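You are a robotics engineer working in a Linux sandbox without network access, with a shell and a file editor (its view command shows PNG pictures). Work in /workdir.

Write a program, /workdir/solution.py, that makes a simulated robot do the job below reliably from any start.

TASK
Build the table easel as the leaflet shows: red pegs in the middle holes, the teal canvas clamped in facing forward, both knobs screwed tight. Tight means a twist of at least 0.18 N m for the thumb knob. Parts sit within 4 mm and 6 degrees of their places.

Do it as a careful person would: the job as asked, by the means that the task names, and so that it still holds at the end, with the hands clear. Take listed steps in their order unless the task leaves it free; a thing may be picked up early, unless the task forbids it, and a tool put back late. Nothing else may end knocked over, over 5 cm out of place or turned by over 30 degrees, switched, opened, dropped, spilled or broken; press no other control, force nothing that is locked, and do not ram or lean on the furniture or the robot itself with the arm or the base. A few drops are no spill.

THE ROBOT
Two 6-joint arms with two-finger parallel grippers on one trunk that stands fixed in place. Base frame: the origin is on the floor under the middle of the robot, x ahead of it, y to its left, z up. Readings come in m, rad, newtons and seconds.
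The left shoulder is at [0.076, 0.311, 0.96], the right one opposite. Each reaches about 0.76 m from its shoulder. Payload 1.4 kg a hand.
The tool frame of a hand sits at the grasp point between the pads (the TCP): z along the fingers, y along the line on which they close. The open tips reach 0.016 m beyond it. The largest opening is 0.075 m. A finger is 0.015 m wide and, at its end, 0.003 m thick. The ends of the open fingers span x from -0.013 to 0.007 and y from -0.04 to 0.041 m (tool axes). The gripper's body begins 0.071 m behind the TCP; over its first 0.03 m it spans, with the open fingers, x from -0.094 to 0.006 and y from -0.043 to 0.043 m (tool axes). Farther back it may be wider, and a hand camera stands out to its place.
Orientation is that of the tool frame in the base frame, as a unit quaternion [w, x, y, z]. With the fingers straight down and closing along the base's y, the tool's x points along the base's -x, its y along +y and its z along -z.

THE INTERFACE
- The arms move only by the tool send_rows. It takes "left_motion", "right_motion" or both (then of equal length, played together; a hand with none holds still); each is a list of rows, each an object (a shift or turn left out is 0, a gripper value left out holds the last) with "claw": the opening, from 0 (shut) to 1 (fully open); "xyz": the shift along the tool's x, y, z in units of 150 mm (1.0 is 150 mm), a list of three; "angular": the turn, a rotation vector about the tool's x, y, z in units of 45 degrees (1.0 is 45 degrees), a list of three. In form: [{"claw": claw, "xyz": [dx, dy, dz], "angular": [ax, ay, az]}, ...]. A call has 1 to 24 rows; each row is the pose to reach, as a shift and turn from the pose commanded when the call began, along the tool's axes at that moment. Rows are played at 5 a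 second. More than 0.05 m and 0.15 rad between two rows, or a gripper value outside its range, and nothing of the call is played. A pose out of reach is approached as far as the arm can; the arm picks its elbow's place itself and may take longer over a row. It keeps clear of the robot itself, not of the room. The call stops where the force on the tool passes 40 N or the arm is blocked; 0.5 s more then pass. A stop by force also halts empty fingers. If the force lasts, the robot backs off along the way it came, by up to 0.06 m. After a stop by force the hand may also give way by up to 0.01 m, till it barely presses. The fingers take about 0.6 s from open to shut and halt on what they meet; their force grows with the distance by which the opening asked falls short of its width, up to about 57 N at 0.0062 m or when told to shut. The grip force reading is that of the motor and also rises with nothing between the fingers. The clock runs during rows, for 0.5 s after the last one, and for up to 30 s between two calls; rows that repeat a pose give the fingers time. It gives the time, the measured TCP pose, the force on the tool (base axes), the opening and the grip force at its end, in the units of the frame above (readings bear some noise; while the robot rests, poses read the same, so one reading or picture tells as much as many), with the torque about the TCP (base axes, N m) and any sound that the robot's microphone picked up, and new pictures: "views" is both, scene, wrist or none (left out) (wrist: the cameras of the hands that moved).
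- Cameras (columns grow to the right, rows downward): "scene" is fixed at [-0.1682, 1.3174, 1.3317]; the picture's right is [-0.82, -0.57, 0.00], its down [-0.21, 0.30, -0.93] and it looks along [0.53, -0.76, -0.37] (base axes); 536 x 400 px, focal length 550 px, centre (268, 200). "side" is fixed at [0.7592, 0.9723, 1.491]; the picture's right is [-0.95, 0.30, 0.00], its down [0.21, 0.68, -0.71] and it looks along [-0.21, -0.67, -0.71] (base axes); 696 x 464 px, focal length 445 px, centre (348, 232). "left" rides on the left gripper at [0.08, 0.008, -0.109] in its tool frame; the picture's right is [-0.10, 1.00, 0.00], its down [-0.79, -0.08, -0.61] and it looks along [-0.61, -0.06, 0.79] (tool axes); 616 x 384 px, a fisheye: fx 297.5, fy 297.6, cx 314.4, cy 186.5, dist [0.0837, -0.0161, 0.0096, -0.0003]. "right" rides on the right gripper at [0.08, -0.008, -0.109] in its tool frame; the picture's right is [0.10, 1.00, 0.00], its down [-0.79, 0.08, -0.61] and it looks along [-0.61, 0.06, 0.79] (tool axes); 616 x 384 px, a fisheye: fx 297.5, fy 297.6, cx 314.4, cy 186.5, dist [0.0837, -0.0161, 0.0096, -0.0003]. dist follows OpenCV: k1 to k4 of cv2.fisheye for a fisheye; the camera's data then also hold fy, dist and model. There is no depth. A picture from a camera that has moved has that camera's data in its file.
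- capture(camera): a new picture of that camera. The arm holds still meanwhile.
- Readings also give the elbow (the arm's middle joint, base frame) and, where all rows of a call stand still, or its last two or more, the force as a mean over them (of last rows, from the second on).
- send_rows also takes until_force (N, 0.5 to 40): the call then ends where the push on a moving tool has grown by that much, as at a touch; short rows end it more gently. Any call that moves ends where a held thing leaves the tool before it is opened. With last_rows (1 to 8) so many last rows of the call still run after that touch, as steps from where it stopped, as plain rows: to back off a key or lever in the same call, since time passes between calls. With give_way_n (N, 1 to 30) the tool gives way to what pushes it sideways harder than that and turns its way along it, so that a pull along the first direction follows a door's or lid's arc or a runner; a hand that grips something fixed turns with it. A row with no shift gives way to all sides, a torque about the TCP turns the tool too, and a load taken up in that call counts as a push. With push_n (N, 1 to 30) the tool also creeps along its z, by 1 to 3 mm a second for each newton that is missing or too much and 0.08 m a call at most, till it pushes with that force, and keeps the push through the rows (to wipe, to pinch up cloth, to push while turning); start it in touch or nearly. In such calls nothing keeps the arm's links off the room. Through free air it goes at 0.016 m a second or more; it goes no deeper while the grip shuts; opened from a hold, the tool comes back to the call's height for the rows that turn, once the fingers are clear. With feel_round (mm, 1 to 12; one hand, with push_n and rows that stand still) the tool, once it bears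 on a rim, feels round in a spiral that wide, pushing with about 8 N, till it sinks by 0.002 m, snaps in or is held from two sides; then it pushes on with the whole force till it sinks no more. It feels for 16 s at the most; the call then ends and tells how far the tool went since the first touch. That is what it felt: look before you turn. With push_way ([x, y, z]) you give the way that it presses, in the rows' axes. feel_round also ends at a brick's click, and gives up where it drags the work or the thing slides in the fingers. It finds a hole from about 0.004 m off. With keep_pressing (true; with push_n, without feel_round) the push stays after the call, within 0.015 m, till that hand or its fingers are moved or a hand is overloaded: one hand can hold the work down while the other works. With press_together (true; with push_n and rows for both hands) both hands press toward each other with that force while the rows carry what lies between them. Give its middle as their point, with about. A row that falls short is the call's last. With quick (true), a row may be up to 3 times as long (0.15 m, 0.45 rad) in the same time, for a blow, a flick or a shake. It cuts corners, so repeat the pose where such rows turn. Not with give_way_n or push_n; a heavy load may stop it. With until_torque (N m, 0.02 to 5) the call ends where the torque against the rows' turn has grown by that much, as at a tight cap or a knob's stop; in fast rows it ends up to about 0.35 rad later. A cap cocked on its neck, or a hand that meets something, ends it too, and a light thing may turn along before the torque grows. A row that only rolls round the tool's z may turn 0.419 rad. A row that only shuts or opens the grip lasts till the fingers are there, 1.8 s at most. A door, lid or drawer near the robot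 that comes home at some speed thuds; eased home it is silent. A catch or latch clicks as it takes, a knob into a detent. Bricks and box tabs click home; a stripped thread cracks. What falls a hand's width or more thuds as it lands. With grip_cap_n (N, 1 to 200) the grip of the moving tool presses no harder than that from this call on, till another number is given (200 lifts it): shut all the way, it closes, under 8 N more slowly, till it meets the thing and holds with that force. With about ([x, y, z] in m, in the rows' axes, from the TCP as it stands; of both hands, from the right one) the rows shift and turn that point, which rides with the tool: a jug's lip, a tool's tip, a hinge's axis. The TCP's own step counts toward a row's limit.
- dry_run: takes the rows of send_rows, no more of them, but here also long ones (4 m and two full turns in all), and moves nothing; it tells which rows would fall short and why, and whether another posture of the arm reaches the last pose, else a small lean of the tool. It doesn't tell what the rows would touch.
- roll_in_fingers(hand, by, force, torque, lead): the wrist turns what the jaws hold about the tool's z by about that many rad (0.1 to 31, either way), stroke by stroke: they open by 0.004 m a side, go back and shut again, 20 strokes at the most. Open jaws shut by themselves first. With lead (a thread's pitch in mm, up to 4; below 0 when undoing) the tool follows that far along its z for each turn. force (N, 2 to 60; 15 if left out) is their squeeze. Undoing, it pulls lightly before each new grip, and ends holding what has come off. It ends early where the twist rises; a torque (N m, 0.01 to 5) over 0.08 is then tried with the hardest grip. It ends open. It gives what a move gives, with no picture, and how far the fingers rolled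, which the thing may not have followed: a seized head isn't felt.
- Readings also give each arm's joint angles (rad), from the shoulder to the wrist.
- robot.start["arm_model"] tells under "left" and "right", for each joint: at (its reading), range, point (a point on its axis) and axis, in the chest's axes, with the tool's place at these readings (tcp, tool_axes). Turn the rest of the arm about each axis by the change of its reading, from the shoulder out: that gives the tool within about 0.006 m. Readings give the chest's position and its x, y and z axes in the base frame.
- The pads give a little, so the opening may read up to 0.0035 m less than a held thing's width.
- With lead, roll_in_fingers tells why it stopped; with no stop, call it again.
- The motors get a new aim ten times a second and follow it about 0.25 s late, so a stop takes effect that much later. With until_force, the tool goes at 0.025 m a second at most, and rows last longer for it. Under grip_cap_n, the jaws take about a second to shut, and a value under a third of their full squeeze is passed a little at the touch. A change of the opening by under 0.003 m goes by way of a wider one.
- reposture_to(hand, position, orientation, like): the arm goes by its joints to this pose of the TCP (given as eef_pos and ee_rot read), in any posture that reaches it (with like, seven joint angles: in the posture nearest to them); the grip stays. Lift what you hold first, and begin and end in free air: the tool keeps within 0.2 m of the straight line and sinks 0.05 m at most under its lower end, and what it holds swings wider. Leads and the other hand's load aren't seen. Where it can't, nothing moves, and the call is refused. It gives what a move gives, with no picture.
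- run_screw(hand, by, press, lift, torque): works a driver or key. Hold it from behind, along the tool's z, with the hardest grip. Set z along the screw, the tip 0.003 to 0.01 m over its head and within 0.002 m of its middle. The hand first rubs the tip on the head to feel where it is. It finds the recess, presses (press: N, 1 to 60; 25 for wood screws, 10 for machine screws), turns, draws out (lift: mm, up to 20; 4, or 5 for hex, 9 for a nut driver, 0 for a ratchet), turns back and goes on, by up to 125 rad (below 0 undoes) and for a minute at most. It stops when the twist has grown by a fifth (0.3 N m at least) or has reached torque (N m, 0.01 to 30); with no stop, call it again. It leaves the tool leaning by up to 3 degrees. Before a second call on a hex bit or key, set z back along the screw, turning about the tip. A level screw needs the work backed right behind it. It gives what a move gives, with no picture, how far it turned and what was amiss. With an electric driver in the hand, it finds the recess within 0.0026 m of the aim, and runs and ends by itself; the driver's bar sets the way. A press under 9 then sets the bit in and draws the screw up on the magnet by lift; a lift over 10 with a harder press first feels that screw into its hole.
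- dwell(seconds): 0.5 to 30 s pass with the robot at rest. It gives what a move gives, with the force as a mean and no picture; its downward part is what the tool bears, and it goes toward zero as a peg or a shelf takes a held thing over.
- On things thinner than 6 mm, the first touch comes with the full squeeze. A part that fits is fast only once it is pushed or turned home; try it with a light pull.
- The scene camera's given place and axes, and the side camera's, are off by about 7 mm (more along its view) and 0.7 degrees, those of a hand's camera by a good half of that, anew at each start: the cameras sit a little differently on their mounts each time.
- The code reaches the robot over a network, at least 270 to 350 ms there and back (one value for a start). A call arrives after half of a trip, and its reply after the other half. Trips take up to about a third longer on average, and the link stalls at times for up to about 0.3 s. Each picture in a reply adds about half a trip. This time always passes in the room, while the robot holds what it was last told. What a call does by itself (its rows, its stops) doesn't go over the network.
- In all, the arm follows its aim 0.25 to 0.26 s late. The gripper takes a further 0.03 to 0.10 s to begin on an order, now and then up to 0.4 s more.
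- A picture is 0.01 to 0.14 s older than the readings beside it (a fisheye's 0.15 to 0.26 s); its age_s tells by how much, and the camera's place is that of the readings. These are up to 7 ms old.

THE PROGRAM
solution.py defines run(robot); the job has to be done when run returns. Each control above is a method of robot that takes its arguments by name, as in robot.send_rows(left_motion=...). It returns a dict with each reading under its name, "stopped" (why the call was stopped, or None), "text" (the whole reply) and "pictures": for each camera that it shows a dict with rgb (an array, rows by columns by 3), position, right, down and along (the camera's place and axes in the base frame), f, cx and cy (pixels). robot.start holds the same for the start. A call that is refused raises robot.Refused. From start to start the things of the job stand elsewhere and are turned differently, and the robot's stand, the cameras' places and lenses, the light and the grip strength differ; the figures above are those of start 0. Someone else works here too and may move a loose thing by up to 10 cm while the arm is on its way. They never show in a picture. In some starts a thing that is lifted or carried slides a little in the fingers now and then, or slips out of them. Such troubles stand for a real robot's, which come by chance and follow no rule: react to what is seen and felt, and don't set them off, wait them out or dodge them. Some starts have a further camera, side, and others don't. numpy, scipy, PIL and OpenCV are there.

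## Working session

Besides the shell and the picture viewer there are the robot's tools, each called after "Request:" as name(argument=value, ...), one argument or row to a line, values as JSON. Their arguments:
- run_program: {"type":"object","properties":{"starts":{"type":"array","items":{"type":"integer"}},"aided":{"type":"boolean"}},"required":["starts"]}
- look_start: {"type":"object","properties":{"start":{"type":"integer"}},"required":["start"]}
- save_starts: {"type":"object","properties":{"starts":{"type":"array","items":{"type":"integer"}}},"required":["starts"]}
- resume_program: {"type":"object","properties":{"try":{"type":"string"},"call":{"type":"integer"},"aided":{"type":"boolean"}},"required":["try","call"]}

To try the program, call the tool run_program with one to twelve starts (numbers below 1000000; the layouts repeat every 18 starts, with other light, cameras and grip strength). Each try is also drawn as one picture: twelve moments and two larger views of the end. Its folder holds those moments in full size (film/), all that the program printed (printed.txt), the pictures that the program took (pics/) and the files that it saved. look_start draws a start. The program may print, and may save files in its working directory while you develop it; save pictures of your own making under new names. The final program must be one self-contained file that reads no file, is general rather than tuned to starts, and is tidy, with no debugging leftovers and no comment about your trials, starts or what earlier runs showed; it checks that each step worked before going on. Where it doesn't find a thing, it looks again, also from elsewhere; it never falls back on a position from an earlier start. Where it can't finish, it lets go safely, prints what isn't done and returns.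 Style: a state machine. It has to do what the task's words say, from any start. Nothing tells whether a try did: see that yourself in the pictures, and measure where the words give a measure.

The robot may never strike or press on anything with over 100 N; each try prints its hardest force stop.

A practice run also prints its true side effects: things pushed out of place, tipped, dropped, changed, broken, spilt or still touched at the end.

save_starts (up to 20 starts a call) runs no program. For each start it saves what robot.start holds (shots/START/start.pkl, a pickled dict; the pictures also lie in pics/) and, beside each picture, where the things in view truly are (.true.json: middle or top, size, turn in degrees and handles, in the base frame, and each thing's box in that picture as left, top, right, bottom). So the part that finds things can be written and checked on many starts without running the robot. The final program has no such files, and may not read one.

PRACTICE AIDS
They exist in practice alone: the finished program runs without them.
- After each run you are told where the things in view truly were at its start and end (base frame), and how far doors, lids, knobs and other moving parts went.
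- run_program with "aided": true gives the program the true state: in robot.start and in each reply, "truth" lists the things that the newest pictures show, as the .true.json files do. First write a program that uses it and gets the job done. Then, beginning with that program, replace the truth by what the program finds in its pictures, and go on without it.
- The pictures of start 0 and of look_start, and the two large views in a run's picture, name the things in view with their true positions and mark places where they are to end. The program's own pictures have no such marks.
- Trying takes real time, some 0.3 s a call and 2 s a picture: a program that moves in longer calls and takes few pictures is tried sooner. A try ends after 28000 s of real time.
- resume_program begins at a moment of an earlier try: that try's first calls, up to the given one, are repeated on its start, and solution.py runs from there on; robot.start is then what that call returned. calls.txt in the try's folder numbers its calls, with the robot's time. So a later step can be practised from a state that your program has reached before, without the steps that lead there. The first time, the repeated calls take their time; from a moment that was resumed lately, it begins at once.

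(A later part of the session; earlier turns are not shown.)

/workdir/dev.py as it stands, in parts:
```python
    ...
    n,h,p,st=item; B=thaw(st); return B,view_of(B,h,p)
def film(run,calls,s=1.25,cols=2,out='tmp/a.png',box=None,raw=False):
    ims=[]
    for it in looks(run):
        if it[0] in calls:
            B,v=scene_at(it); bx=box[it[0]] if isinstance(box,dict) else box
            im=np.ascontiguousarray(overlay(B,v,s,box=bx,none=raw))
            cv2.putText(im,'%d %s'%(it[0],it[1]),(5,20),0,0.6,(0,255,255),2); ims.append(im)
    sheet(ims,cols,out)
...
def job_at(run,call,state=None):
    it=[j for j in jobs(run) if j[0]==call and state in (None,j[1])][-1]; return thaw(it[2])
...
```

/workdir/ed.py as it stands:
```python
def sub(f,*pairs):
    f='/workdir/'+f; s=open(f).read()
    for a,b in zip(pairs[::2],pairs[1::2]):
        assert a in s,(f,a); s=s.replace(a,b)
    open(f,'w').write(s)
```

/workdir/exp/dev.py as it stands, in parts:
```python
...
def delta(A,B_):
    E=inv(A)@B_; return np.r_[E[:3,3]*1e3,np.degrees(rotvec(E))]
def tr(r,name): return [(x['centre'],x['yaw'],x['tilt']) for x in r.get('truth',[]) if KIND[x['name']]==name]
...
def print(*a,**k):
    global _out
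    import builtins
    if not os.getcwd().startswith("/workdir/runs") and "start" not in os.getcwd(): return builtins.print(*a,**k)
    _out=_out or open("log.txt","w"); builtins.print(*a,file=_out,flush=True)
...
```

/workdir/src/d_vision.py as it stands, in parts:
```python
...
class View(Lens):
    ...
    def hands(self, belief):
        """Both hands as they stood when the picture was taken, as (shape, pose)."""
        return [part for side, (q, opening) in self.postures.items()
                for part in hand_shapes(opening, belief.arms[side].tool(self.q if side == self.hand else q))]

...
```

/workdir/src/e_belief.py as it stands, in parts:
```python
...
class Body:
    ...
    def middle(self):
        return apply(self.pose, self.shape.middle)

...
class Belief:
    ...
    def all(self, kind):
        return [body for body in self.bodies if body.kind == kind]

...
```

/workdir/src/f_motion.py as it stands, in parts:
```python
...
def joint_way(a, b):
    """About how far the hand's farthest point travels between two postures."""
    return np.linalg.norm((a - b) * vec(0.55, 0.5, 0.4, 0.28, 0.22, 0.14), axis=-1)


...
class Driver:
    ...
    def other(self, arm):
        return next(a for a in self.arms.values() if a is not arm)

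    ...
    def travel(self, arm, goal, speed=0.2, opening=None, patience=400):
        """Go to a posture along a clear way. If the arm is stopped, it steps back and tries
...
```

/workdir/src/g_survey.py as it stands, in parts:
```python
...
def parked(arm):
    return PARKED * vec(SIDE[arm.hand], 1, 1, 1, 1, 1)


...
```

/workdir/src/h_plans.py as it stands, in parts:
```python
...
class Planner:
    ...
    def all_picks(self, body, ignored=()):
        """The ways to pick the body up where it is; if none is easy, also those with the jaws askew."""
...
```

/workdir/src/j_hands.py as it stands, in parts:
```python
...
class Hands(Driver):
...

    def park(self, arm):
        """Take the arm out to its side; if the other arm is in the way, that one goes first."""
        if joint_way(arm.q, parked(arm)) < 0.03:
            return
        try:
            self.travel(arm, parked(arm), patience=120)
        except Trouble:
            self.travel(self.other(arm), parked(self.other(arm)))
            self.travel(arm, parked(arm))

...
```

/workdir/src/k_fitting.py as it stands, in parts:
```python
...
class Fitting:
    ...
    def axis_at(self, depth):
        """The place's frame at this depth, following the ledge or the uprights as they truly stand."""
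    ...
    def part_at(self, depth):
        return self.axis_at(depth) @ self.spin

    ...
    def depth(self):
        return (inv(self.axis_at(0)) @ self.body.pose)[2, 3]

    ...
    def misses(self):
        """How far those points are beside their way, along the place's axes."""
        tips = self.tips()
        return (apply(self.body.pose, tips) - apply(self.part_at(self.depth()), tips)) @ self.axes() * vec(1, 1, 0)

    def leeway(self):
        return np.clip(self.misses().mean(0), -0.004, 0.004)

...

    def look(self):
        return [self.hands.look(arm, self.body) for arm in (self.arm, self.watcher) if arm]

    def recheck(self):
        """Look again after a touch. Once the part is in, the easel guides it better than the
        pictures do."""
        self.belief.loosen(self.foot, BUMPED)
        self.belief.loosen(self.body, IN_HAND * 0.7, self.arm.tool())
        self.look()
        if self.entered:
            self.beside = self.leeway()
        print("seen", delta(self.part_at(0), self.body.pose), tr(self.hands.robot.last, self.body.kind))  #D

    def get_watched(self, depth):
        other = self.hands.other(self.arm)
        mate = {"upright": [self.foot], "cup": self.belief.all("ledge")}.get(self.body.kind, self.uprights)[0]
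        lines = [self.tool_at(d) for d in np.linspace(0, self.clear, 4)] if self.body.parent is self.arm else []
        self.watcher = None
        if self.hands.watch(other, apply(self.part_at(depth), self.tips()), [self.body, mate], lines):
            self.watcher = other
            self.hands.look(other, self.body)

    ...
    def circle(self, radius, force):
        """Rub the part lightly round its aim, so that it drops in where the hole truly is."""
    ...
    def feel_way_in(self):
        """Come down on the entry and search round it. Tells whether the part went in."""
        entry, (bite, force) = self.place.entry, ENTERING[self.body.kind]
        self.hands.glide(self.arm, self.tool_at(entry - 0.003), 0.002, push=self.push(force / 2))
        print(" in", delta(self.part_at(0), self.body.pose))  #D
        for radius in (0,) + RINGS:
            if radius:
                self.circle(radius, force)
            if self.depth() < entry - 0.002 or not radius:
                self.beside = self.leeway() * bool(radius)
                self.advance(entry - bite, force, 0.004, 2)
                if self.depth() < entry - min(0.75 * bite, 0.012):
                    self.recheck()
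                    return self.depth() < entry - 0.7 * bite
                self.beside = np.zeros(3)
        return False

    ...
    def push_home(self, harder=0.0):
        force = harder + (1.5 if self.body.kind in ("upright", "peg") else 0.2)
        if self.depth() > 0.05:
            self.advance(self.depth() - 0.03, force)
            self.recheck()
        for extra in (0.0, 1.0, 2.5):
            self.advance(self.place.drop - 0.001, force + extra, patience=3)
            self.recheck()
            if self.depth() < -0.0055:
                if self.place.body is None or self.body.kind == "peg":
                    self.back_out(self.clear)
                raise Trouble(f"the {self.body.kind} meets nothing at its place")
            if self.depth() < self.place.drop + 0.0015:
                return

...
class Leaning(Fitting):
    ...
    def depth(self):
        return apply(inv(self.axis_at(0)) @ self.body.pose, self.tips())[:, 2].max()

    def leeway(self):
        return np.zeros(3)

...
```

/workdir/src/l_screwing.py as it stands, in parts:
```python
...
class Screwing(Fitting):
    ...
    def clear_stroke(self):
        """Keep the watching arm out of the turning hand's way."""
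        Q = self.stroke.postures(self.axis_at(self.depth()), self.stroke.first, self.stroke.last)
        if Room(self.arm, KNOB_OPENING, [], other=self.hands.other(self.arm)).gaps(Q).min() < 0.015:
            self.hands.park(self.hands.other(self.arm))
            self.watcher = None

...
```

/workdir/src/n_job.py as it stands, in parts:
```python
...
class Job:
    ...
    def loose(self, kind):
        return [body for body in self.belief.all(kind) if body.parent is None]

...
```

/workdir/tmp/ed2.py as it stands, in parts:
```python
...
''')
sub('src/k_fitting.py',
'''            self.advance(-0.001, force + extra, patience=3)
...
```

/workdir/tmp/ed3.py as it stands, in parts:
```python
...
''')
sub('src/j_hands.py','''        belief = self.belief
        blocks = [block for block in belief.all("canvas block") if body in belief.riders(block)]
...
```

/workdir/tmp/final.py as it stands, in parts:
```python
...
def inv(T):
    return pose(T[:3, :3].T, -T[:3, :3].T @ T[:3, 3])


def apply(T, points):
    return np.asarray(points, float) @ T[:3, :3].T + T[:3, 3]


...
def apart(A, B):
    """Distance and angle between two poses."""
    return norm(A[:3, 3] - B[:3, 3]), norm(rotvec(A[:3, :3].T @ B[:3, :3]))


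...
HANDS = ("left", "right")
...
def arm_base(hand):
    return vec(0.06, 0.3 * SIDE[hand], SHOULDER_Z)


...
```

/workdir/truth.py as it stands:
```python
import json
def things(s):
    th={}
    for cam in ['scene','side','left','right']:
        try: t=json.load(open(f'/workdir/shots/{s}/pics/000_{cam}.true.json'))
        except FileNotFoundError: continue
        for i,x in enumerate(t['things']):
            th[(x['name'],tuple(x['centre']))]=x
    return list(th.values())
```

```bash
cd /workdir; cat src/m_pushing.py
```

```text
from l_screwing import *

# ---------------------------------------------------------------- pushing things along the table

STRIDE, STRIDES = 0.01, 10
STAND_OFF = 0.007
STICK_GRASPS = [g for z in (0.22, 0.19, 0.16)
                for g in grasps(vec(0, 0, z), EX, EY, (30, 15, 0, -15, -30), 0.005, 0.020)
                if g.T[2, 0] < 0]


def planar(points):
    """Points on the table as complex numbers."""
    return points[..., 0] + 1j * points[..., 1]


def spatial(z, height=0.0):
    return np.stack([np.real(z), np.imag(z), np.full(np.shape(z), height)], -1)


def ground_poses(z, u):
    """Poses on the table from places and headings."""
    poses = np.tile(np.eye(4), np.shape(z) + (1, 1))
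    poses[..., :3, :3], poses[..., :3, 3] = axis_turns(2, np.angle(u)), spatial(z, TABLE_Z)
    return poses


def ground_of(body):
    T = laid_flat(body, body.pose) @ inv(LYING[body.kind])
    return planar(T[:3, 3]), planar(T[:3, 0])


class Pushes:
    """The pushes that a lying thing can be given, and the places and headings that they take it
    to, stride by stride, all in its own frame. A push off its middle turns it."""

    def __init__(self, kind):
        shape = SHAPES[kind]
        points = planar(apply(LYING[kind], shape.probes))
        self.outline = planar(thinned(apply(LYING[kind], shape.probes)[:, :2]))
        centre = planar(apply(LYING[kind], vec(0, 0, 0.008) if kind == "peg" else shape.middle))
        count, rows = 24 if kind in ("knob", "cup") else 4, []
        for way in np.exp(2j * np.pi * np.arange(count) / count):
            extent = (points - centre) / way
            for share in (-0.8, -0.4, 0, 0.4, 0.8) if extent.imag.max() > 0.05 else (0,):
                rows.append((way * (extent.real.min() + 1j * share * extent.imag.max()), way))
        contact, self.ways = np.array(rows).T
        self.contacts, z, u, track = centre + contact, centre, 1, []
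        for _ in range(STRIDES):
            arm = u * contact
            spin = STRIDE * (arm.conj() * self.ways).imag / (np.abs(arm) ** 2 + 0.8 * shape.radius ** 2)
            z, u = z + STRIDE * self.ways - 1j * spin * arm, u * np.exp(1j * spin)
            track.append((z - u * centre, u))
        self.places, self.headings = np.transpose(track, (1, 2, 0))
        self.tips = self.contacts[:, None] + self.ways[:, None] * (STRIDE * np.arange(STRIDES + 1) - 0.016)
        self.sticking = np.abs(np.angle(self.headings)) < rad(32)
        self.barred = []

    def bar(self, body, number, stride):
        """Leave this push of the body, as it lies now, and those like it out of further plans."""
        z, u = ground_of(body)
        self.barred.append((z + u * self.tips[number, 0], u * self.ways[number], stride // 2))

    def plan(self, belief, body, worth_at, pusher, most):
        """A few pushes that take the body to where it is worth something, each as its number and
        its strides; None if there are no such pushes."""
        grid = clearance_map(belief.placed([body, *belief.riders(body), *belief.arms.values()]))

        def room(z):
            return clearance_at(grid, z.real, z.imag)

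        z, u = (np.array([value]) for value in ground_of(body))
        needed = min(0.008, room(z + u * self.outline).min() - 0.002)
        cost, plans, seen = np.zeros(1), np.zeros((1, 0, 2), int), []
        for _ in range(most):
            z, u = z[:, None, None], u[:, None, None]
            Z, U, tips = z + u * self.places, u * self.headings, z + u * self.tips
            gaps = room(Z[..., None] + U[..., None] * self.outline).min(-1)
            free = (room(tips) > 0.017) & (np.abs(tips - planar(arm_base(pusher.arm.hand))) < pusher.reach)
            free = free[..., :1] & free[..., 1:] & (gaps > needed) & (belief.table.depth(spatial(Z, TABLE_Z)) < -0.06)
            for tip, way, stride in self.barred:
                free[..., stride:] &= (np.abs(tips[..., :1] - tip) > 0.018) | (np.abs(u * self.ways[:, None] - way) > 0.4)
            n, m, k = np.nonzero(np.cumprod(free & self.sticking, -1))
            tolls = np.cumsum(STRIDE * (1 + 3 * np.clip(1 - gaps / 0.02, 0, 1)), -1)
            cost, plans = cost[n] + 0.1 + tolls[n, m, k], np.hstack([plans[n], np.c_[m, k][:, None]])
            z, u = Z[n, m, k], U[n, m, k]
            keys = np.round(z / 0.012) + 1000 * np.round(np.angle(u) / 0.2)
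            order = np.argsort(cost)
            keep = order[np.unique(keys[order], return_index=True)[1]]
            keep = belief.random.permutation(keep[~np.isin(keys[keep], seen)])[:1200]
            z, u, cost, plans, seen = z[keep], u[keep], cost[keep], plans[keep], np.r_[seen, keys[keep]]
            if not len(z):
                return None
            worth = worth_at(ground_poses(z, u) @ LYING[body.kind])
            if worth.max() > 0:
                best = np.argmax(np.where(worth > 0, worth - 2 * cost, -np.inf))
                print("   plan", body.kind, plans[best].tolist(), "to %.0f %.0f %.0f" % (z[best].real * 1e3, z[best].imag * 1e3, np.degrees(np.angle(u[best]))), "worth %.2f" % worth[best])  #D
                return plans[best]
        return None


def pick_worth(kind, poses, obstacles, least_gap):
    """For each pose of a lying part, by how much a hand is at ease picking it up there."""
    opening = opening_for(GRASPS[kind][0].width, 0.01)
    tools, costs = map(np.array, zip(*[(tool, grasp.cost) for grasp in GRASPS[kind]
                                       for tool in level_tools(kind, grasp)]))
    usable = hand_gaps(poses[0] @ tools, opening, [], True) > 0.004
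    tools, costs = poses[:, None] @ tools[usable], costs[usable]
    worth = ease(np.maximum(*(nominal_spare(hand, tools) for hand in HANDS))) - costs
    result = np.full(len(poses), -1.0)
    for best in np.argsort(-worth, axis=1).T[:12:2]:
        k = np.flatnonzero((worth[np.arange(len(poses)), best] > 0.6) & (result <= 0))
        gaps = np.min([shape_gap(shape, tools[k, best[k]], still, T, 0.02) for still, T in obstacles
                       for shape in (jaws(round(opening * 1000)), PALM, CAMERA)], axis=0)
        result[k] = np.where(gaps > least_gap, worth[k, best[k]] - 0.6 + 15 * (gaps - least_gap), -1)
    return result


class Pusher:
    """What an arm pushes with: an upright in this grasp, or else its shut fingers."""

    def __init__(self, arm, grasp=None):
        self.arm, self.grasp = arm, grasp
        self.shape, self.local = (SHAPES["upright"], inv(grasp.T)) if grasp else (jaws(0), np.eye(4))
        self.reach = 0.82 if grasp else 0.705

    def stances(self, point, way):
        """Poses of the tool that have the tip at this point of the table, each with its cost."""
        out, found = unit((point - arm_base(self.arm.hand)) * vec(1, 1, 0)), []
        if self.grasp:
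            for lean, quarter in itertools.product(rad((0, 10, 20, 30)), range(4)):
                up = EZ * np.cos(lean) - out * np.sin(lean)
                T = frame(point, up, np.cross(np.cross(EZ, way), up)) @ turn(EZ, quarter * np.pi / 2)
                found.append((T @ shift(0, 0, -0.005), 0.8 * abs(up @ way) + 0.3 * lean + 0.1 * (quarter % 2)))
        else:
            for tilt, roll in itertools.product(rad((15, 30, 42, 52)), rad((-45, 0, 45))):
                T = frame(point, out * np.sin(tilt) - EZ * np.cos(tilt), np.cross(EZ, out)) @ turn(EZ, roll)
                found.append((T @ shift(0, 0, 0.003 - TIP_REACH), 0.1 * abs(roll)))
        poses, costs = map(np.array, zip(*found))
        poses[:, 2, 3] += (0.0025 if self.grasp else 0.005) - lowest(self.shape, poses)
        return poses @ inv(self.local), costs


class Push:
    """One push of a body. tool is the pose in which the pusher first touches it, or None if the
    arm cannot make the push."""

    def __init__(self, belief, body, pushes, number, stride, pusher):
        self.belief, self.body, self.pusher, self.arm = belief, body, pusher, pusher.arm
        z, u = ground_of(body)
        self.start, self.way = body.middle, spatial(u * pushes.ways[number])
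        self.length, self.worth, self.tool = STRIDE * (stride + 1), -1.0, None
        self.motion = (ground_poses(z + u * pushes.places[number, stride], u * pushes.headings[number, stride])
                       @ inv(ground_poses(z, u)))
        self.moving = [body] + belief.riders(body)
        tools, costs = pusher.stances(spatial(z + u * pushes.contacts[number], TABLE_Z), self.way)
        reachable = self.arm.solve(tools)[1] > 0
        for tool, cost in zip(tools[reachable], costs[reachable]):
            worth, tool = self.judge(tool)
            if worth > 0 and (self.tool is None or worth - cost > self.worth):
                self.worth, self.tool = worth - cost, tool

    def path(self, tool):
        """The tool's poses: over the start, at the start, at the end and over the end."""
        before, rise = -STAND_OFF * self.way, 0.035 * EZ
        return np.array([moved(tool, step) for step in (
            before + rise, before, self.length * self.way, self.length * self.way + before + rise)])

    def judge(self, tool):
        pusher, body = self.pusher, self.body
        tools = np.array([moved(tool, -back * self.way) for back in np.arange(0, 0.04, 0.001)])
        tool = tools[np.argmax(shape_gap(pusher.shape, tools @ pusher.local, body.shape, body.pose, 0.01) > 0)]
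        Q, spare = self.arm.solve(self.path(tool))
        if spare.min() < 0.08:
            return -1.0, tool
        load = pusher.grasp and (pusher.shape, pusher.local)
        opening = pusher.grasp.width if pusher.grasp else 0.0
        rest = self.belief.placed(self.moving + list(self.belief.arms.values()))
        Q = np.vstack([Q, np.linspace(Q[1], Q[2], 5)[1:-1]])
        hand_gap = Room(self.arm, opening, rest).gaps(Q, True).min()
        if hand_gap < (0.012 if load else 0.006):
            return -1.0, tool
        gap = min(Room(self.arm, opening, rest, load).gaps(Q, True).min(),
                  Room(self.arm, opening, placed_as(self.moving), load).gaps(Q[:2], True).min() + 0.002)
        return (float(ease(spare.min())) - 20 * (FAR - hand_gap) if gap > 0.005 else -1.0), tool

    def make(self, hands):
        """Come down behind the body, push it while the other hand watches, and see where it is."""
        arm, body, belief = self.arm, self.body, self.belief
        stick, watcher = belief.held(arm), arm
        hands.go(arm, self.path(self.tool)[0], speed=0.12, opening=None if stick else 0.0)
        if stick:
            hands.look(arm, stick)
            ends = [self.start, apply(self.motion, self.start)]
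            if hands.watch(hands.other(arm), ends, [body, stick], self.path(self.tool)):
                watcher = hands.other(arm)
        for k in (0, 1, 1):
            fit = hands.look(watcher, body)
            if fit.lines > 10 and fit.quality < NO_FIT or norm(body.middle - self.start) > 0.015:
                hands.lose(body, "is not where it was")
            hands.hover(arm, self.path(self.corrected())[k])
        print("  push", body.kind, arm.hand, self.way * 10, "%.0f" % (self.length * 1e3), body.middle * 1e3, tr(hands.robot.last, body.kind))  #D
        path = self.path(self.corrected())
        poses = [self.motion @ b.pose for b in self.moving]
        try:
            hands.glide(arm, path[2], 0.003)
        finally:
            for b, T in zip(self.moving, poses):
                belief.put(b, None, T, ON_TABLE + self.length * vec(0.1, 0.1, 0, 0, 0, 2))
        hands.glide(arm, moved(path[2], -STAND_OFF * self.way), 0.003)
        hands.line(arm, path[3])
        if hands.look(watcher, body).quality < FAIR_FIT:
            body.missed = LOST
        print("  pushed", body.middle * 1e3, "off", delta(poses[0], body.pose), tr(hands.robot.last, body.kind), stick and delta(self.pusher.local, stick.local))  #D

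    def corrected(self):
        """The tool's first touch, with the body and the stick as they have now been seen."""
        stick, tool = self.belief.held(self.arm), moved(self.tool, self.body.middle - self.start)
        if stick:
            return moved(tool, (tool @ self.pusher.local)[:3, 3] - (tool @ stick.local)[:3, 3])
        return tool


def next_push(belief, body, pushers, worth_at, most=6):
    """The next of up to so many pushes that bring the body to where it is worth something, once
    for each of these pushers of one arm that can make it. A block goes by short pushes."""
    pushes, now = Pushes(body.kind), {b: b.local for b in [body] + belief.riders(body)}

    def possible(number, stride):
        options = (Push(belief, body, pushes, number, stride, pusher) for pusher in pushers)
        return (push for push in options if push.tool is not None)

    def rehearse(number, stride):
        for push in possible(number, stride):
            for b in now:
                b.local = push.motion @ b.local
            return True
        pushes.bar(body, number, stride)
        return False

    for _ in range(14):
        plan = pushes.plan(belief, body, worth_at, pushers[0], most)
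        if plan is None:
            break
        try:
            works = all(rehearse(*step) for step in plan)
        finally:
            for b, T in now.items():
                b.local = T
        if works:
            return list(possible(plan[0, 0], min(plan[0, 1], 2 if "block" in body.kind else STRIDES)))
    return []
```

```bash
cd /workdir; python3 - <<'E'
from ed import sub
sub('src/j_hands.py','''    def park(self, arm):
        """Take the arm out to its side; if the other arm is in the way, that one goes first."""
        if joint_way(arm.q, parked(arm)) < 0.03:
            return
        try:
            self.travel(arm, parked(arm), patience=120)
        except Trouble:
            self.travel(self.other(arm), parked(self.other(arm)))
            self.travel(arm, parked(arm))''','''    def park(self, arm, other_is_busy=False):
        """Take the arm out to its side; if the other arm is in the way and not busy, that one goes first."""
        if joint_way(arm.q, parked(arm)) < 0.03:
            return
        try:
            self.travel(arm, parked(arm), patience=120)
        except Trouble:
            if not other_is_busy:
                self.travel(self.other(arm), parked(self.other(arm)))
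            self.travel(arm, parked(arm))''')
sub('src/l_screwing.py','''            self.hands.park(self.hands.other(self.arm))
            self.watcher = None''','''            self.watcher = None
            self.hands.park(self.hands.other(self.arm), other_is_busy=self.entered)''')
sub('src/k_fitting.py','''    def look(self):
        return [self.hands.look(arm, self.body) for arm in (self.arm, self.watcher) if arm]
''','''    def is_on_its_way(self):
        return np.abs(self.misses()).max() < 0.0075

    def look(self):
        """Look with the hand's own camera and with the watcher's. If they keep seeing the easel
        at different places, the watcher is heeded no more."""
        fits = [self.hands.look(self.arm, self.body)]
        for arm in (self.watcher, self.arm) if self.watcher else ():
            before = self.axis_at(0)
            fits.append(self.hands.look(arm, self.body))
            if apart(before, self.axis_at(0))[0] < 0.007:
                return fits
        self.watcher = None
        return fits
''','''        self.look()
        if self.entered:
            self.beside = self.leeway()
        print("seen", delta(self.part_at(0), self.body.pose), tr(self.hands.robot.last, self.body.kind))  #D
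''','''        self.look()
        print("seen", delta(self.part_at(0), self.body.pose), tr(self.hands.robot.last, self.body.kind))  #D
        if self.entered:
            self.beside = self.leeway()
''','''                    return self.depth() < entry - 0.7 * bite
''','''                    return self.depth() < entry - 0.7 * bite and self.is_on_its_way()
''','''            if self.depth() < -0.0055:
''','''            if self.depth() < -0.0055 or self.body.kind == "peg" and not self.is_on_its_way():
''')
E
sed -n '405,445p;700,716p' runs/026_start160/log.txt | cut -c1-200; grep -n "far\|pushed\|  push \|plan" runs/026_start160/log.txt | cut -c1-220 | head -40
```

```text
== CHECK ledge 4 call 343 t 792 cpu 81
  misplacement ledge [  -0.6    0.6    0.3] 4.8
  misplacement ledge [  -0.6    0.6    0.3] 4.8
== CHOOSE ledge 4 call 343 t 792 cpu 81
== SWEEP canvas 5 call 343 t 792 cpu 81
  far []
== CHOOSE canvas 5 call 343 t 792 cpu 82
== FETCH canvas 5 call 343 t 792 cpu 82
  fetch canvas 0.80 False
  take canvas 1.05 left 24 skew 0 
  look l 347 foo 0.94/27 led 0.88/10 can 0.97/101 can 0.99/59 cla 0.79/136 rai 0.95/81
  look l 349 foo 0.98/22 can 0.95/104 can 0.96/57 cla 0.76/143 rai 0.96/84 kno 0.68/28
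  grip miss [  -0.6    0.3    1.6   -0.1   -0.1    0.1]
  opening 14.9
  look l 354 foo 0.97/22 led 0.95/4 can 0.98/57 cla 0.76/142 rai 0.95/84 kno 0.65/27
  in hand change [   0.0    0.0    0.0    0.0    0.0    0.0]
== FIT canvas 5 call 354 t 824 cpu 84
  look l 357 foo 0.77/69 lea 0.86/83 led 1.00/19 upr 0.53/53 upr 0.84/15
  look l 359 foo 0.83/75 lea 0.85/87 led 0.87/20 upr 0.59/60 upr 0.92/15
Trouble while trying to put the held part into its place: the canvas does not sit in the fingers as it did
   at line_up:2665 < enter:2871 < install:2772 < fit:3761
== RECOVER canvas 5 call 359 t 841 cpu 86
== FIT canvas 5 call 359 t 841 cpu 86
  look l 361 foo 0.77/69 lea 0.87/85 led 0.96/18 upr 0.52/51 upr 0.87/15
  look l 363 foo 0.82/74 lea 0.85/87 led 0.87/19 upr 0.57/59 upr 0.90/15
Trouble while trying to put the held part into its place: the canvas does not sit in the fingers as it did
   at line_up:2665 < enter:2871 < install:2772 < fit:3761
== RECOVER canvas 5 call 363 t 848 cpu 88
== FIT canvas 5 call 363 t 848 cpu 88
  look l 365 foo 0.78/70 lea 0.86/84 led 0.97/19 upr 0.52/53 upr 0.86/15
  look l 367 foo 0.85/73 lea 0.87/86 led 0.88/19 upr 0.57/58 upr 0.92/15
Trouble while trying to put the held part into its place: the canvas does not sit in the fingers as it did
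   at line_up:2665 < enter:2871 < install:2772 < fit:3761
== RECOVER canvas 5 call 367 t 855 cpu 90
== FIT canvas 5 call 367 t 855 cpu 90
  look l 369 foo 0.78/70 lea 0.87/85 led 0.98/18 upr 0.53/48 upr 0.86/14
  look l 371 foo 0.86/75 lea 0.86/87 led 0.87/18 upr 0.58/60 upr 0.90/15
Trouble while trying to put the held part into its place: the canvas does not sit in the fingers as it did
   at line_up:2665 < enter:2871 < install:2772 < fit:3761
== RECOVER canvas 5 call 371 t 863 cpu 92
== CHOOSE canvas 5 call 371 t 863 cpu 92
  grip miss [  -0.1   -0.2    1.0   -0.1   -0.1    0.0]
  opening 27.0
  turned 93 True depth 0.4 [([0.357, 0.343, 1.019], -129.0, 12), ([0.496, 0.02, 0.75], 162.0, 0)]
  look l 673 foo 0.84/51 lea 0.85/162 led 0.92/39 upr 0.96/11 can 0.94/22 cla 0.82/68 rai 0.68/31 kno 0.77/40
  grip miss [   0.1   -0.4   -0.3    0.0   -0.0   -0.0]
  opening 26.8
  turned 2 True depth 0.0 [([0.357, 0.343, 1.019], -131.0, 12), ([0.496, 0.02, 0.75], 162.0, 0)]
  look l 680 foo 0.91/50 lea 0.84/168 led 0.90/34 upr 0.94/10 can 0.98/22 cla 0.77/66 rai 0.70/29 kno 0.77/40
== CHOOSE knob 8 call 681 t 1553 cpu 116
  misplacement canvas [  -0.2   -0.5   -0.5] 1.9
== SWEEP knob 9 call 681 t 1553 cpu 116
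  far [('knob', array([ 492.5,   23.2,  750.0]))]
== CHOOSE knob 9 call 681 t 1553 cpu 116
  misplacement canvas [  -0.2   -0.5   -0.5] 1.9
== FETCH knob 9 call 681 t 1553 cpu 116
Trouble while trying to pick up the next part: no hand reaches the knob
   at fetch:3614
72:  far [('knob', array([ 735.0,   78.5,  750.0]))]
73:   plan knob [[7, 9]] to 709 175 0 worth 0.35
83:  far [('knob', array([ 735.2,   78.5,  750.0]))]
84:   plan knob [[7, 9]] to 709 175 0 worth 0.37
89:  push knob left [  -2.6    9.7    0.0] 100 [ 735.7   79.5  750.0] [([0.739, 0.071, 0.75], 157.0, 0), ([0.498, 0.02, 0.75], 160.0, 0)]
91:  pushed [ 710.5  174.4  750.0] off [   0.7   -1.6   -0.0    0.0    0.0    0.0] [([0.715, 0.164, 0.75], 167.0, 0), ([0.498, 0.02, 0.75], 160.0, 0)] [  -0.0    0.7   -0.1    0.1    0.0   -0.2]
94:  far []
142:  far []
199:  far []
250:  far []
301:  far []
410:  far []
532:  far []
577:  far []
620:  far [('knob', array([ 492.6,   23.2,  750.0]))]
711:  far [('knob', array([ 492.5,   23.2,  750.0]))]
721:  far [('knob', array([ 492.5,   23.2,  750.0]))]
731:  far [('knob', array([ 492.5,   23.2,  750.0]))]
741:  far [('knob', array([ 492.5,   23.2,  750.0]))]
751:  far [('knob', array([ 492.5,   23.2,  750.0]))]
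761:  far [('knob', array([ 492.5,   23.2,  750.0]))]
771:  far [('knob', array([ 492.5,   23.2,  750.0]))]
781:  far [('knob', array([ 492.5,   23.2,  750.0]))]
791:  far [('knob', array([ 492.5,   23.2,  750.0]))]
```

```bash
cd /workdir; cat src/h_plans.py
```

```text
from g_survey import *

# ---------------------------------------------------------------- where to take hold of the parts

TIP_REACH, TIP_HALF_WIDTH = 0.0154, 0.0065
LIFT = 0.04
HOVER = 0.018
CELL = 0.0025
BLOCK_SHIFT, BLOCK_TURN = 0.043, rad(26)
SKEWS = rad((8, 16, 24))
FIXED = ("peg block", "canvas block", "canvas", "leaflet")
EASEL_HEIGHT = 0.29
LINK_PIECE = Shape([turned((LINK_RADIUS, -LINK_RADIUS), (LINK_RADIUS, LINK_RADIUS))[::2]])


class Grasp:
    """The tool's pose in a part's frame, the part's width there, and how unwelcome it is."""

    def __init__(self, T, width, cost):
        self.T, self.width, self.cost = T, width, cost


def grasps(point, closing, up, tilts, below, width, cost=0.0):
    """Grasps of a point from above, tilted about the closing line, with the fingertips reaching
    so far below the point."""
    found = []
    for tilt in rad(tilts):
        z = -up * np.cos(tilt) + np.cross(closing, up) * np.sin(tilt)
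        ahead = min((below - TIP_HALF_WIDTH * abs(np.sin(tilt))) / np.cos(tilt), TIP_REACH)
        found += [Grasp(frame(point + z * (ahead - TIP_REACH), z, s * closing), width,
                        cost + 0.02 * tilt ** 2) for s in BOTH]
    return found


def edge_grasps(tilt, height):
    """Grasps of the canvas by the strips that stand out beside the uprights."""
    found = []
    for side, s in itertools.product(BOTH, BOTH):
        z = vec(-side * np.cos(tilt), 0, -np.sin(tilt))
        tip = vec(side * (0.0635 + TIP_HALF_WIDTH * np.sin(tilt)), 0, height)
        found.append(Grasp(frame(tip - TIP_REACH * z, z, s * EY), 0.016, 0.03 * tilt))
    return found


def corner_grasps(x, tilt):
    """Grasps of a runner of the foot by the corner that stands out behind the back bar."""
    z = vec(0, -np.sin(tilt), -np.cos(tilt))
    return [Grasp(frame(vec(x, 0.0926, 0.027) - (TIP_REACH + 0.0035) * z, z, s * EX), 0.028, 0.3)
            for s in BOTH]


TILTS = (-52, -45, -35, -20, 0, 20, 35, 45, 52)
SOME_TILTS = (-45, -22, 0, 22, 45)
GRASPS = {
    "upright": [g for z in (0.07, 0.085, 0.105, 0.13)
                for g in grasps(vec(0, 0, z), EX, EY, (-45, -30, -15, 0, 15, 30), 0.005, 0.020,
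                                2 * abs(z - 0.085))],
    "peg": (grasps(vec(0, 0, 0.0095), EX, EY, TILTS, 0.0055, 0.014)
            + grasps(vec(0, 0, -0.002), EZ, EY, (0, 20, 35, 45, 52), 0.0055, 0.036, 0.2)
            + grasps(vec(0, 0, 0.009), EX, EZ, (0, 15, 30, 45), 0.0055, 0.014)),
    "ledge": [g for x in (-0.11, -0.095, -0.08, -0.04, 0, 0.04, 0.08, 0.095, 0.11)
              for g in grasps(vec(x, 0, 0.007), EY, EZ, TILTS, 0.0055, 0.058, abs(x))],
    "canvas": [g for tilt in (0, 15, 30, 45, 60, 75, 90) for z in (0.06, 0.086)[tilt > 45:]
               for g in edge_grasps(rad(tilt), z)],
    "clamp": [g for x in (-0.055, -0.035, -0.015, 0, 0.015, 0.035, 0.055)
              for g in grasps(vec(x, 0, 0.010), EY, EZ, TILTS, 0.008, 0.048, 2 * abs(x))],
    "rail": [g for x in (0, 0.025, 0.05)
             for g in grasps(vec(x, 0, 0.006), EY, EZ, TILTS, 0.005, 0.022, 3 * x)],
    "knob": grasps(vec(0, 0, 0.012), EY, EZ, (0, 15, 25, 35, 45, 52), 0.007, 0.0275),
    "cup": grasps(vec(0, 0, 0.022), EY, EZ, (0, 20, 35, 45, 52), 0.006, 0.038),
    "foot": ([g for x in (-0.05, 0, 0.05)
              for g in grasps(vec(x, 0.0776, 0.02), EY, EZ, SOME_TILTS, 0.015, 0.030, abs(x) + 0.03)]
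             + [g for x in (-0.099, 0.099) for y in (-0.088, 0.035)
                for g in grasps(vec(x, y, 0.02), EX, EZ, SOME_TILTS, 0.012, 0.028, 0.1)]
             + [g for x in (-0.099, 0.099) for tilt in (25, 38, 50) for g in corner_grasps(x, rad(tilt))]
             + [Grasp(BAR @ g.T, g.width, g.cost)
                for g in grasps(vec(0, 0, -0.015), EY, EZ, SOME_TILTS[1:-1], 0.02, 0.038)]),
}


# The shut fingertips just before the lower half of a peg's head.
POKE_GAP = 0.005
POKES = [Grasp(shift(0, -0.007 - 0.012 * rise, 0.016 + POKE_GAP) @ turn(EX, -rise) @ turn(EY, np.pi + aside)
               @ turn(EZ, roll) @ shift(0, 0, -TIP_REACH), 0.0, 0.3 * aside ** 2)
         for aside, rise, roll in rad(list(itertools.product((-36, -18, 0, 18, 36), (-8, 0, 7), (0, 90, 180))))]


def grasps_at(place):
    return POKES if place.covered else GRASPS[place.kind]


def opening_for(width, room_each_side):
    """The opening that leaves so much room round something this wide; shut jaws stay shut."""
    return min(width + 2 * room_each_side, FULL_OPENING) * (width > 0.002)


def ease(spare):
    """What it is worth that the joints keep this far from their limits; below 0: not feasible."""
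    return np.where(spare > 0.04, 0.3 + 0.7 * np.tanh(spare / 0.2), -1.0)


def nominal_spare(hand, poses):
    """The room that the joints have at these poses of the tool, leaving the arm's errors aside."""
    return joint_room(*inverse(hand, poses))


class Hold:
    """A way for an arm to hold a part: a grasp, the part's spin in it, and what it is worth.
    The hand comes in against its way."""

    def __init__(self, arm, grasp, spin, worth, skew=0.0):
        self.arm, self.grasp, self.spin, self.worth, self.skew = arm, grasp, spin, worth, skew
        self.T, self.gap, self.way = spin @ grasp.T, FAR, EZ

    def opening(self, room_each_side):
        return opening_for(self.grasp.width + 0.025 * abs(self.skew), room_each_side)


def best_worth(holds):
    return max((hold.worth for hold in holds), default=-1.0)


def reachable_holds(arm, kind, choices, path):
    """The holds, best first, with which the arm can follow this path of the part."""
    if not choices:
        return []
    tools = SPINS[kind] @ np.array([g.T for g in choices])[:, None]
    Q, spare = arm.solve(np.array(path)[:, None, None] @ tools)
    worth = ease(spare.min(0)) - 0.03 * (Q[0, ..., 4:] ** 2).sum(-1)
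    holds = [Hold(arm, choices[i], SPINS[kind][j], worth[i, j] - choices[i].cost)
             for i, j in np.argwhere(worth > 0)]
    return sorted(holds, key=lambda hold: -hold.worth)


def skewed_holds(arm, kind, choices, T, skew):
    """Holds with the jaws askew on a lying part, which turns into line as they shut."""
    holds, up = [], T[2, :3]
    for grasp in choices:
        spin = SPINS[kind][np.argmin((T @ SPINS[kind] @ grasp.T)[:, 2, 2]
                                     + np.abs((T @ SPINS[kind] @ grasp.T)[:, 2, 1]))]
        for spin in SPINS[kind] if len(SPINS[kind]) == 2 else [spin]:
            pivot = apply(spin @ grasp.T, 0.01 * EZ)
            spin = shift(*pivot) @ turn(up, skew) @ shift(*-pivot) @ spin
            worth = ease(arm.solve(np.array(pick_path(T)) @ spin @ grasp.T)[1].min())
            if worth > 0:
                holds.append(Hold(arm, grasp, spin, worth - grasp.cost - 0.8 * abs(skew), skew))
    return holds


def off(T, distance):
    """The pose of a part that is drawn back from T along its own z axis."""
    return T @ shift(0, 0, distance)


def laid_flat(body, T):
    """The pose nearest to T in which the body lies on the table."""
    lying = LYING[body.kind]
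    options = [T @ spin @ inv(lying) for spin in SPINS[body.kind]]
    best = max(options, key=lambda option: option[2, 2])
    level = turn(EZ, np.arctan2(best[1, 0] - best[0, 1], best[0, 0] + best[1, 1])) @ lying
    offset = apply(T, body.shape.middle) - apply(level, body.shape.middle)
    return moved(level, vec(offset[0], offset[1], TABLE_Z))


def pick_path(T, way=EZ):
    return [moved(T, z * way) for z in (0, 0.012, LIFT)]


def level_tools(kind, grasp):
    """The tool's poses for this grasp that come from above, with level jaws, as the part lies."""
    tools = SPINS[kind] @ grasp.T
    vertical = (LYING[kind] @ tools)[:, 2]
    return tools[(np.abs(vertical[:, 1]) < 0.2) & (vertical[:, 2] < 0.1)]


def fit_path(place, seat):
    return [off(seat, d) for d in np.linspace(place.drop, place.entry + HOVER, 3 + int(place.entry / 0.04))]


def fitting_tools(place, earlier):
    """The grasps that can be had from the table, each with the tool's poses in the foot's frame
    at which it leaves the hand clear of the easel all the way in."""
    standing = shift(0, 0, TABLE_Z)
    easel = [(SHAPES["foot"], standing)] + [(SHAPES[p.kind], standing @ p.local) for p in earlier]
    found = []
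    for grasp in grasps_at(place):
        tools, opening = SPINS[place.kind] @ grasp.T, opening_for(grasp.width, 0.007)
        lying = standing @ LYING[place.kind] @ shift(0, 0, 0.006 * (place.kind == "canvas"))
        if not place.covered and hand_gaps(lying @ tools, opening, [], True).max() < 0.003:
            continue
        for T in fit_path(place, standing @ place.local):
            tools = tools[hand_gaps(T @ tools, opening, easel) > 0.002] if len(tools) else tools
        found += [(grasp, place.local @ tool, off(place.local, place.entry + HOVER) @ tool)
                  for tool in tools[::1 + len(tools) // 7]]
    return found


def fitting_worth(arm, tools, feet):
    """For each pose of the foot, the worth of the best of these tools for the arm."""
    spare = np.minimum(*(arm.solve(feet[:, None] @ np.array([tool[k] for tool in tools]))[1] for k in (1, 2)))
    return (ease(spare) - [tool[0].cost for tool in tools]).max(1)


def placed_as(bodies):
    return [(body.shape, body.pose) for body in bodies]


def thinned(points, cell=0.012):
    """One of the points for each small cell of space."""
    return points[np.unique(np.round(points / cell), axis=0, return_index=True)[1]]


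def clearance_map(placed):
    """Over a grid on the table, the distance to the nearest of these placed shapes."""
    free = np.ones((480, 800), np.uint8)
    for shape, T in placed:
        for solid in shape.solids:
            cells = (apply(T, solid.corners)[:, 1::-1] + vec(0.9, 0)) / CELL
            cv2.fillConvexPoly(free, cv2.convexHull(np.round(cells).astype(np.int32)), 0)
    return cv2.distanceTransform(free, cv2.DIST_L2, 5) * CELL


def clearance_at(grid, x, y):
    return grid[np.clip(np.round(x / CELL).astype(int), 0, len(grid) - 1),
                np.clip(np.round((y + 0.9) / CELL).astype(int), 0, grid.shape[1] - 1)]


def homeness(block, poses):
    """Above 0 for the poses that are near enough to where a block stood at first."""
    E = inv(block.home) @ poses
    return np.minimum(1 - np.linalg.norm(E[..., :2, 3], axis=-1) / BLOCK_SHIFT,
                      1 - np.arcsin(np.minimum(np.abs(E[..., 1, 0]), 1)) / BLOCK_TURN)


def swept_by(hold, path):
    """The room that the hand takes along a part's path, and the arm at its start, as (shape, pose)."""
    balls = link_balls(*hold.arm.links(hold.arm.solve(path[0] @ hold.T)[0])[1:])
    return ([(shape, T @ hold.T) for T in path for shape in (jaws(50), PALM, CAMERA)]
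            + [(LINK_PIECE, shift(*ball)) for ball in balls if ball[2] < TABLE_Z + EASEL_HEIGHT + LINK_RADIUS])


class Planner:
    """Chooses arms, grasps and spots on the table. Holds that have failed are worth less."""

    def __init__(self, belief):
        self.belief, self.failed = belief, collections.Counter()

    def clear_holds(self, holds, body, path, least_gap, ignored=()):
        """Those of the holds that keep the hand clear of all else along the part's path; each
        is charged for coming close."""
        rest = self.belief.placed([body, *ignored, *self.belief.arms.values()])
        own = [(b.shape, path[0] @ inv(body.pose) @ b.pose) for b in self.belief.bodies
               if b is body or b.parent is body]
        found, groups = [], {}
        for hold in holds:
            groups.setdefault((hold.arm, hold.opening(0.007)), []).append(hold)
        for (arm, opening), group in groups.items():
            tips = lowest(jaws(round(opening * 1000)), path[0] @ np.array([hold.T for hold in group]))
            group = [hold for hold, z in zip(group, tips) if z > -0.0015]
            for T in path:
                if not group:
                    break
                Q = arm.solve(T @ np.array([hold.T for hold in group]))[0]
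                gaps = Room(arm, opening, rest + own * (T is path[0])).gaps(Q, True)
                for hold, gap in zip(group, gaps):
                    hold.gap = min(gap, hold.gap)
                group = [hold for hold in group if hold.gap > least_gap]
            for hold in group:
                hold.worth -= 60 * max(0.0065 - hold.gap, 0) + 0.25 * self.failed[body, arm, hold.grasp]
            found += group
        return sorted(found, key=lambda hold: -hold.worth)

    def holds_along(self, body, path, least_gap, choices=None, arms=None, ignored=()):
        holds = [hold for arm in arms or self.belief.arms.values()
                 for hold in reachable_holds(arm, body.kind, choices or GRASPS[body.kind], path)]
        return self.clear_holds(holds, body, path, least_gap, ignored)

    def picks(self, body, T, **options):
        """The ways to pick the body up, or to set it down, at the pose T."""
        return self.holds_along(body, pick_path(T), 0.003, **options)

    def fittings(self, body, place, least_gap=0.0008, **options):
        """The ways to hold the body while it goes into its place."""
        seat = self.belief.foot.pose @ place.local
        return self.holds_along(body, fit_path(place, seat), least_gap, **{"choices": grasps_at(place), **options})

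    def all_picks(self, body, ignored=()):
        """The ways to pick the body up where it is; if none is easy, also those with the jaws askew."""
        picks = self.picks(body, body.pose, ignored=ignored)
        if body.pose[2, 2] > 0.9 and body.kind in ROUND or best_worth(picks) > 0.7 and body.kind != "canvas":
            return picks
        choices = [grasp for grasp in GRASPS[body.kind] if grasp.width == GRASPS[body.kind][0].width]
        holds = [hold for arm in self.belief.arms.values() for skew in SKEWS for s in BOTH
                 for hold in skewed_holds(arm, body.kind, choices, body.pose, s * skew)]
        picks += self.clear_holds(holds, body, pick_path(body.pose), 0.003, ignored)
        block = self.belief.block_under(body)
        for pick in picks if block else []:
            pick.worth -= self.harm(block, body.pose @ pick.T @ inv(body.pose @ pick.grasp.T) @ block.pose)
        return sorted(picks, key=lambda hold: -hold.worth)

    def harm(self, block, T):
        """How bad it is if a block is turned to this pose, away from its place or toward loose parts."""
        gaps = [shape_gap(block.shape, np.array([block.pose, T]), b.shape, b.pose, 0.05) for b in self.movable(block)]
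        crowding = max(before - after for before, after in gaps)
        return np.clip(0.25 - homeness(block, T), 0, 0.3) + 0.3 * (homeness(block, T) < 0) + np.clip(40 * crowding, 0, 0.4)

    def movable(self, body):
        """The things on the table, other than this body, that may be put elsewhere."""
        return [b for b in self.belief.bodies if b is not body and b.parent is None and b.kind not in FIXED]

    def blockers(self, body, hold, path):
        """The movable things that stand in the way of a hold along the body's path."""
        Q = hold.arm.solve(np.array(path) @ hold.T)[0]
        return [other for other in self.movable(body) if Room(
            hold.arm, hold.opening(0.007), [(b.shape, b.pose) for b in self.belief.bodies
                                            if b is other or b.parent is other]).gaps(Q, True).min() < hold.gap - 1e-4]

    def any_hold(self, kind):
        return [Hold(arm, grasp, np.eye(4), 1.0) for arm in self.belief.arms.values() for grasp in GRASPS[kind]]

    @staticmethod
    def pairs(picks, ends):
        """Picks that suit one of the holds at the other end, best first, with what both are worth."""
        best = {(hold.arm, hold.grasp): hold.worth for hold in ends[::-1]}
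        found = [(min(pick.worth, best[pick.arm, pick.grasp]) + 0.2 * (pick.worth + best[pick.arm, pick.grasp]), pick)
                 for pick in picks if (pick.arm, pick.grasp) in best]
        return sorted(found, key=lambda item: -item[0])

    def free_spots(self, body, keep_out):
        """Poses at which the body would lie on the table with room all round, and that room."""
        random, table, count = self.belief.random, self.belief.table, int(2000 + 1e5 * body.shape.radius)
        poses = np.tile(np.eye(4), (count, 1, 1))
        poses[:, :3, :3] = axis_turns(2, random.uniform(-np.pi, np.pi, count))
        poses[:, :3, 3] = random.uniform((0.22, -0.45, TABLE_Z), (0.72, 0.7, TABLE_Z), (count, 3))
        poses[:count // 10] = laid_flat(body, body.last_rest) @ inv(LYING[body.kind]) @ np.array(
            [flat(*random.normal(0, 0.01, 2), 0, random.normal(0, 0.1)) for _ in range(count // 10)])
        poses[:, 2, 3] = TABLE_Z
        poses = poses @ LYING[body.kind]
        grid = clearance_map(self.belief.placed([body, *self.belief.arms.values()]))
        for point in thinned(body.shape.probes):
            points = poses[:, :3] @ np.r_[point, 1]
            poses = poses[(table.depth(points) < -0.025) & (clearance_at(grid, *points.T[:2]) > 0.01)]
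        poses = poses[:1500]
        room = np.full(len(poses), 0.05)
        for shape, T in self.belief.placed([body]) + list(keep_out):
            room = np.minimum(room, shape_gap(body.shape, poses, shape, T, 0.05))
            poses, room = poses[room > 0.012], room[room > 0.012]
        return poses, room

    @staticmethod
    def reach_at(kind, spots, holds):
        """For each spot, the worth of the best of these holds there, by the arms' reach alone."""
        worth = np.full(len(spots), -1.0)
        best = {(hold.arm, hold.grasp): hold.worth for hold in holds[::-1]}
        for (arm, grasp), value in best.items():
            tools = level_tools(kind, grasp)
            if len(tools):
                spare = nominal_spare(arm.hand, spots[:, None] @ tools).max(1)
                worth = np.maximum(worth, np.minimum(ease(spare) - grasp.cost, value))
        return worth

    def stopover(self, body, picks, uses, keep_out=()):
        """A pick and a spot on the table from which the body can be taken up again with one of
        the holds that are of use, as (worth, pick, spot); None if there is none."""
        spots, room = self.free_spots(body, keep_out)
        worth = np.minimum(self.reach_at(body.kind, spots, picks), self.reach_at(body.kind, spots, uses))
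        far = np.linalg.norm(spots[:, :3, 3] - body.pose[:3, 3], axis=1)
        found, choices = [], list({hold.grasp: None for hold in picks + uses})
        merit = np.where(worth > 0, worth + 4 * room - 0.1 * far, -np.inf)
        for _ in range(min(40, np.sum(worth > 0))):
            k = np.argmax(merit)
            there, merit[k] = self.picks(body, spots[k], choices=choices), -np.inf
            before, after = self.pairs(picks, there), self.pairs(there, uses)
            if before and after:
                found.append((min(before[0][0], after[0][0]) + 4 * room[k] - 0.2, before[0][1], spots[k]))
            else:
                merit -= 0.05 * (np.linalg.norm(spots[:, :3, 3] - spots[k, :3, 3], axis=1) < 0.04)
            if len(found) == 4:
                break
        return max(found, key=lambda item: item[0], default=None)
```

```bash
cd /workdir; export OMP_NUM_THREADS=1 OPENBLAS_NUM_THREADS=1; cat > tmp/top.py <<'E'
from dev import *
def top(B,out='tmp/a.png',extra=(),s=1100):
    im=np.full((int(0.75*s),int(1.3*s),3),255,np.uint8)
    P=lambda p:np.column_stack([(0.75-p[:,1])*s,(0.9-p[:,0])*s]).astype(np.int32)
    cv2.polylines(im,[cv2.convexHull(P(B.table.corners))],True,(0,150,0),2) if hasattr(B.table,'corners') else None
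    for b in B.bodies:
        for so in b.shape.solids: cv2.polylines(im,[cv2.convexHull(P(apply(b.pose,so.corners)))],True,(0,0,0),1)
        if b.parent is None: cv2.putText(im,b.kind,tuple(int(v) for v in P(b.middle[None])[0]),0,0.4,(0,0,255))
    for sh,T in extra:
        for so in sh.solids: cv2.polylines(im,[cv2.convexHull(P(apply(T,so.corners)))],True,(255,0,0),1)
    for h in HANDS: cv2.circle(im,tuple(int(v) for v in P(arm_base(h)[None])[0]),8,(255,0,255),-1)
    cv2.imwrite(out,im)
E
cat > tmp/v2.py <<'E'
from tmp.top import *
J=job_at('runs/026_start160',681,'SWEEP'); B=J.belief
top(B)
k=J.loose('knob')[0]; blk=B.all('canvas block')[0]
print(apply(inv(blk.pose),k.middle), delta(blk.home,blk.pose))
print(len(J.planner.all_picks(k)),len(J.planner.all_picks(k,[blk])))
E
PYTHONPATH=$PYTHONPATH:/workdir python3 tmp/v2.py
```

```text
[   0.0   -0.0    0.0] [ -11.7  -28.3   -0.3    0.0   -0.1   -8.5]
0 144
```

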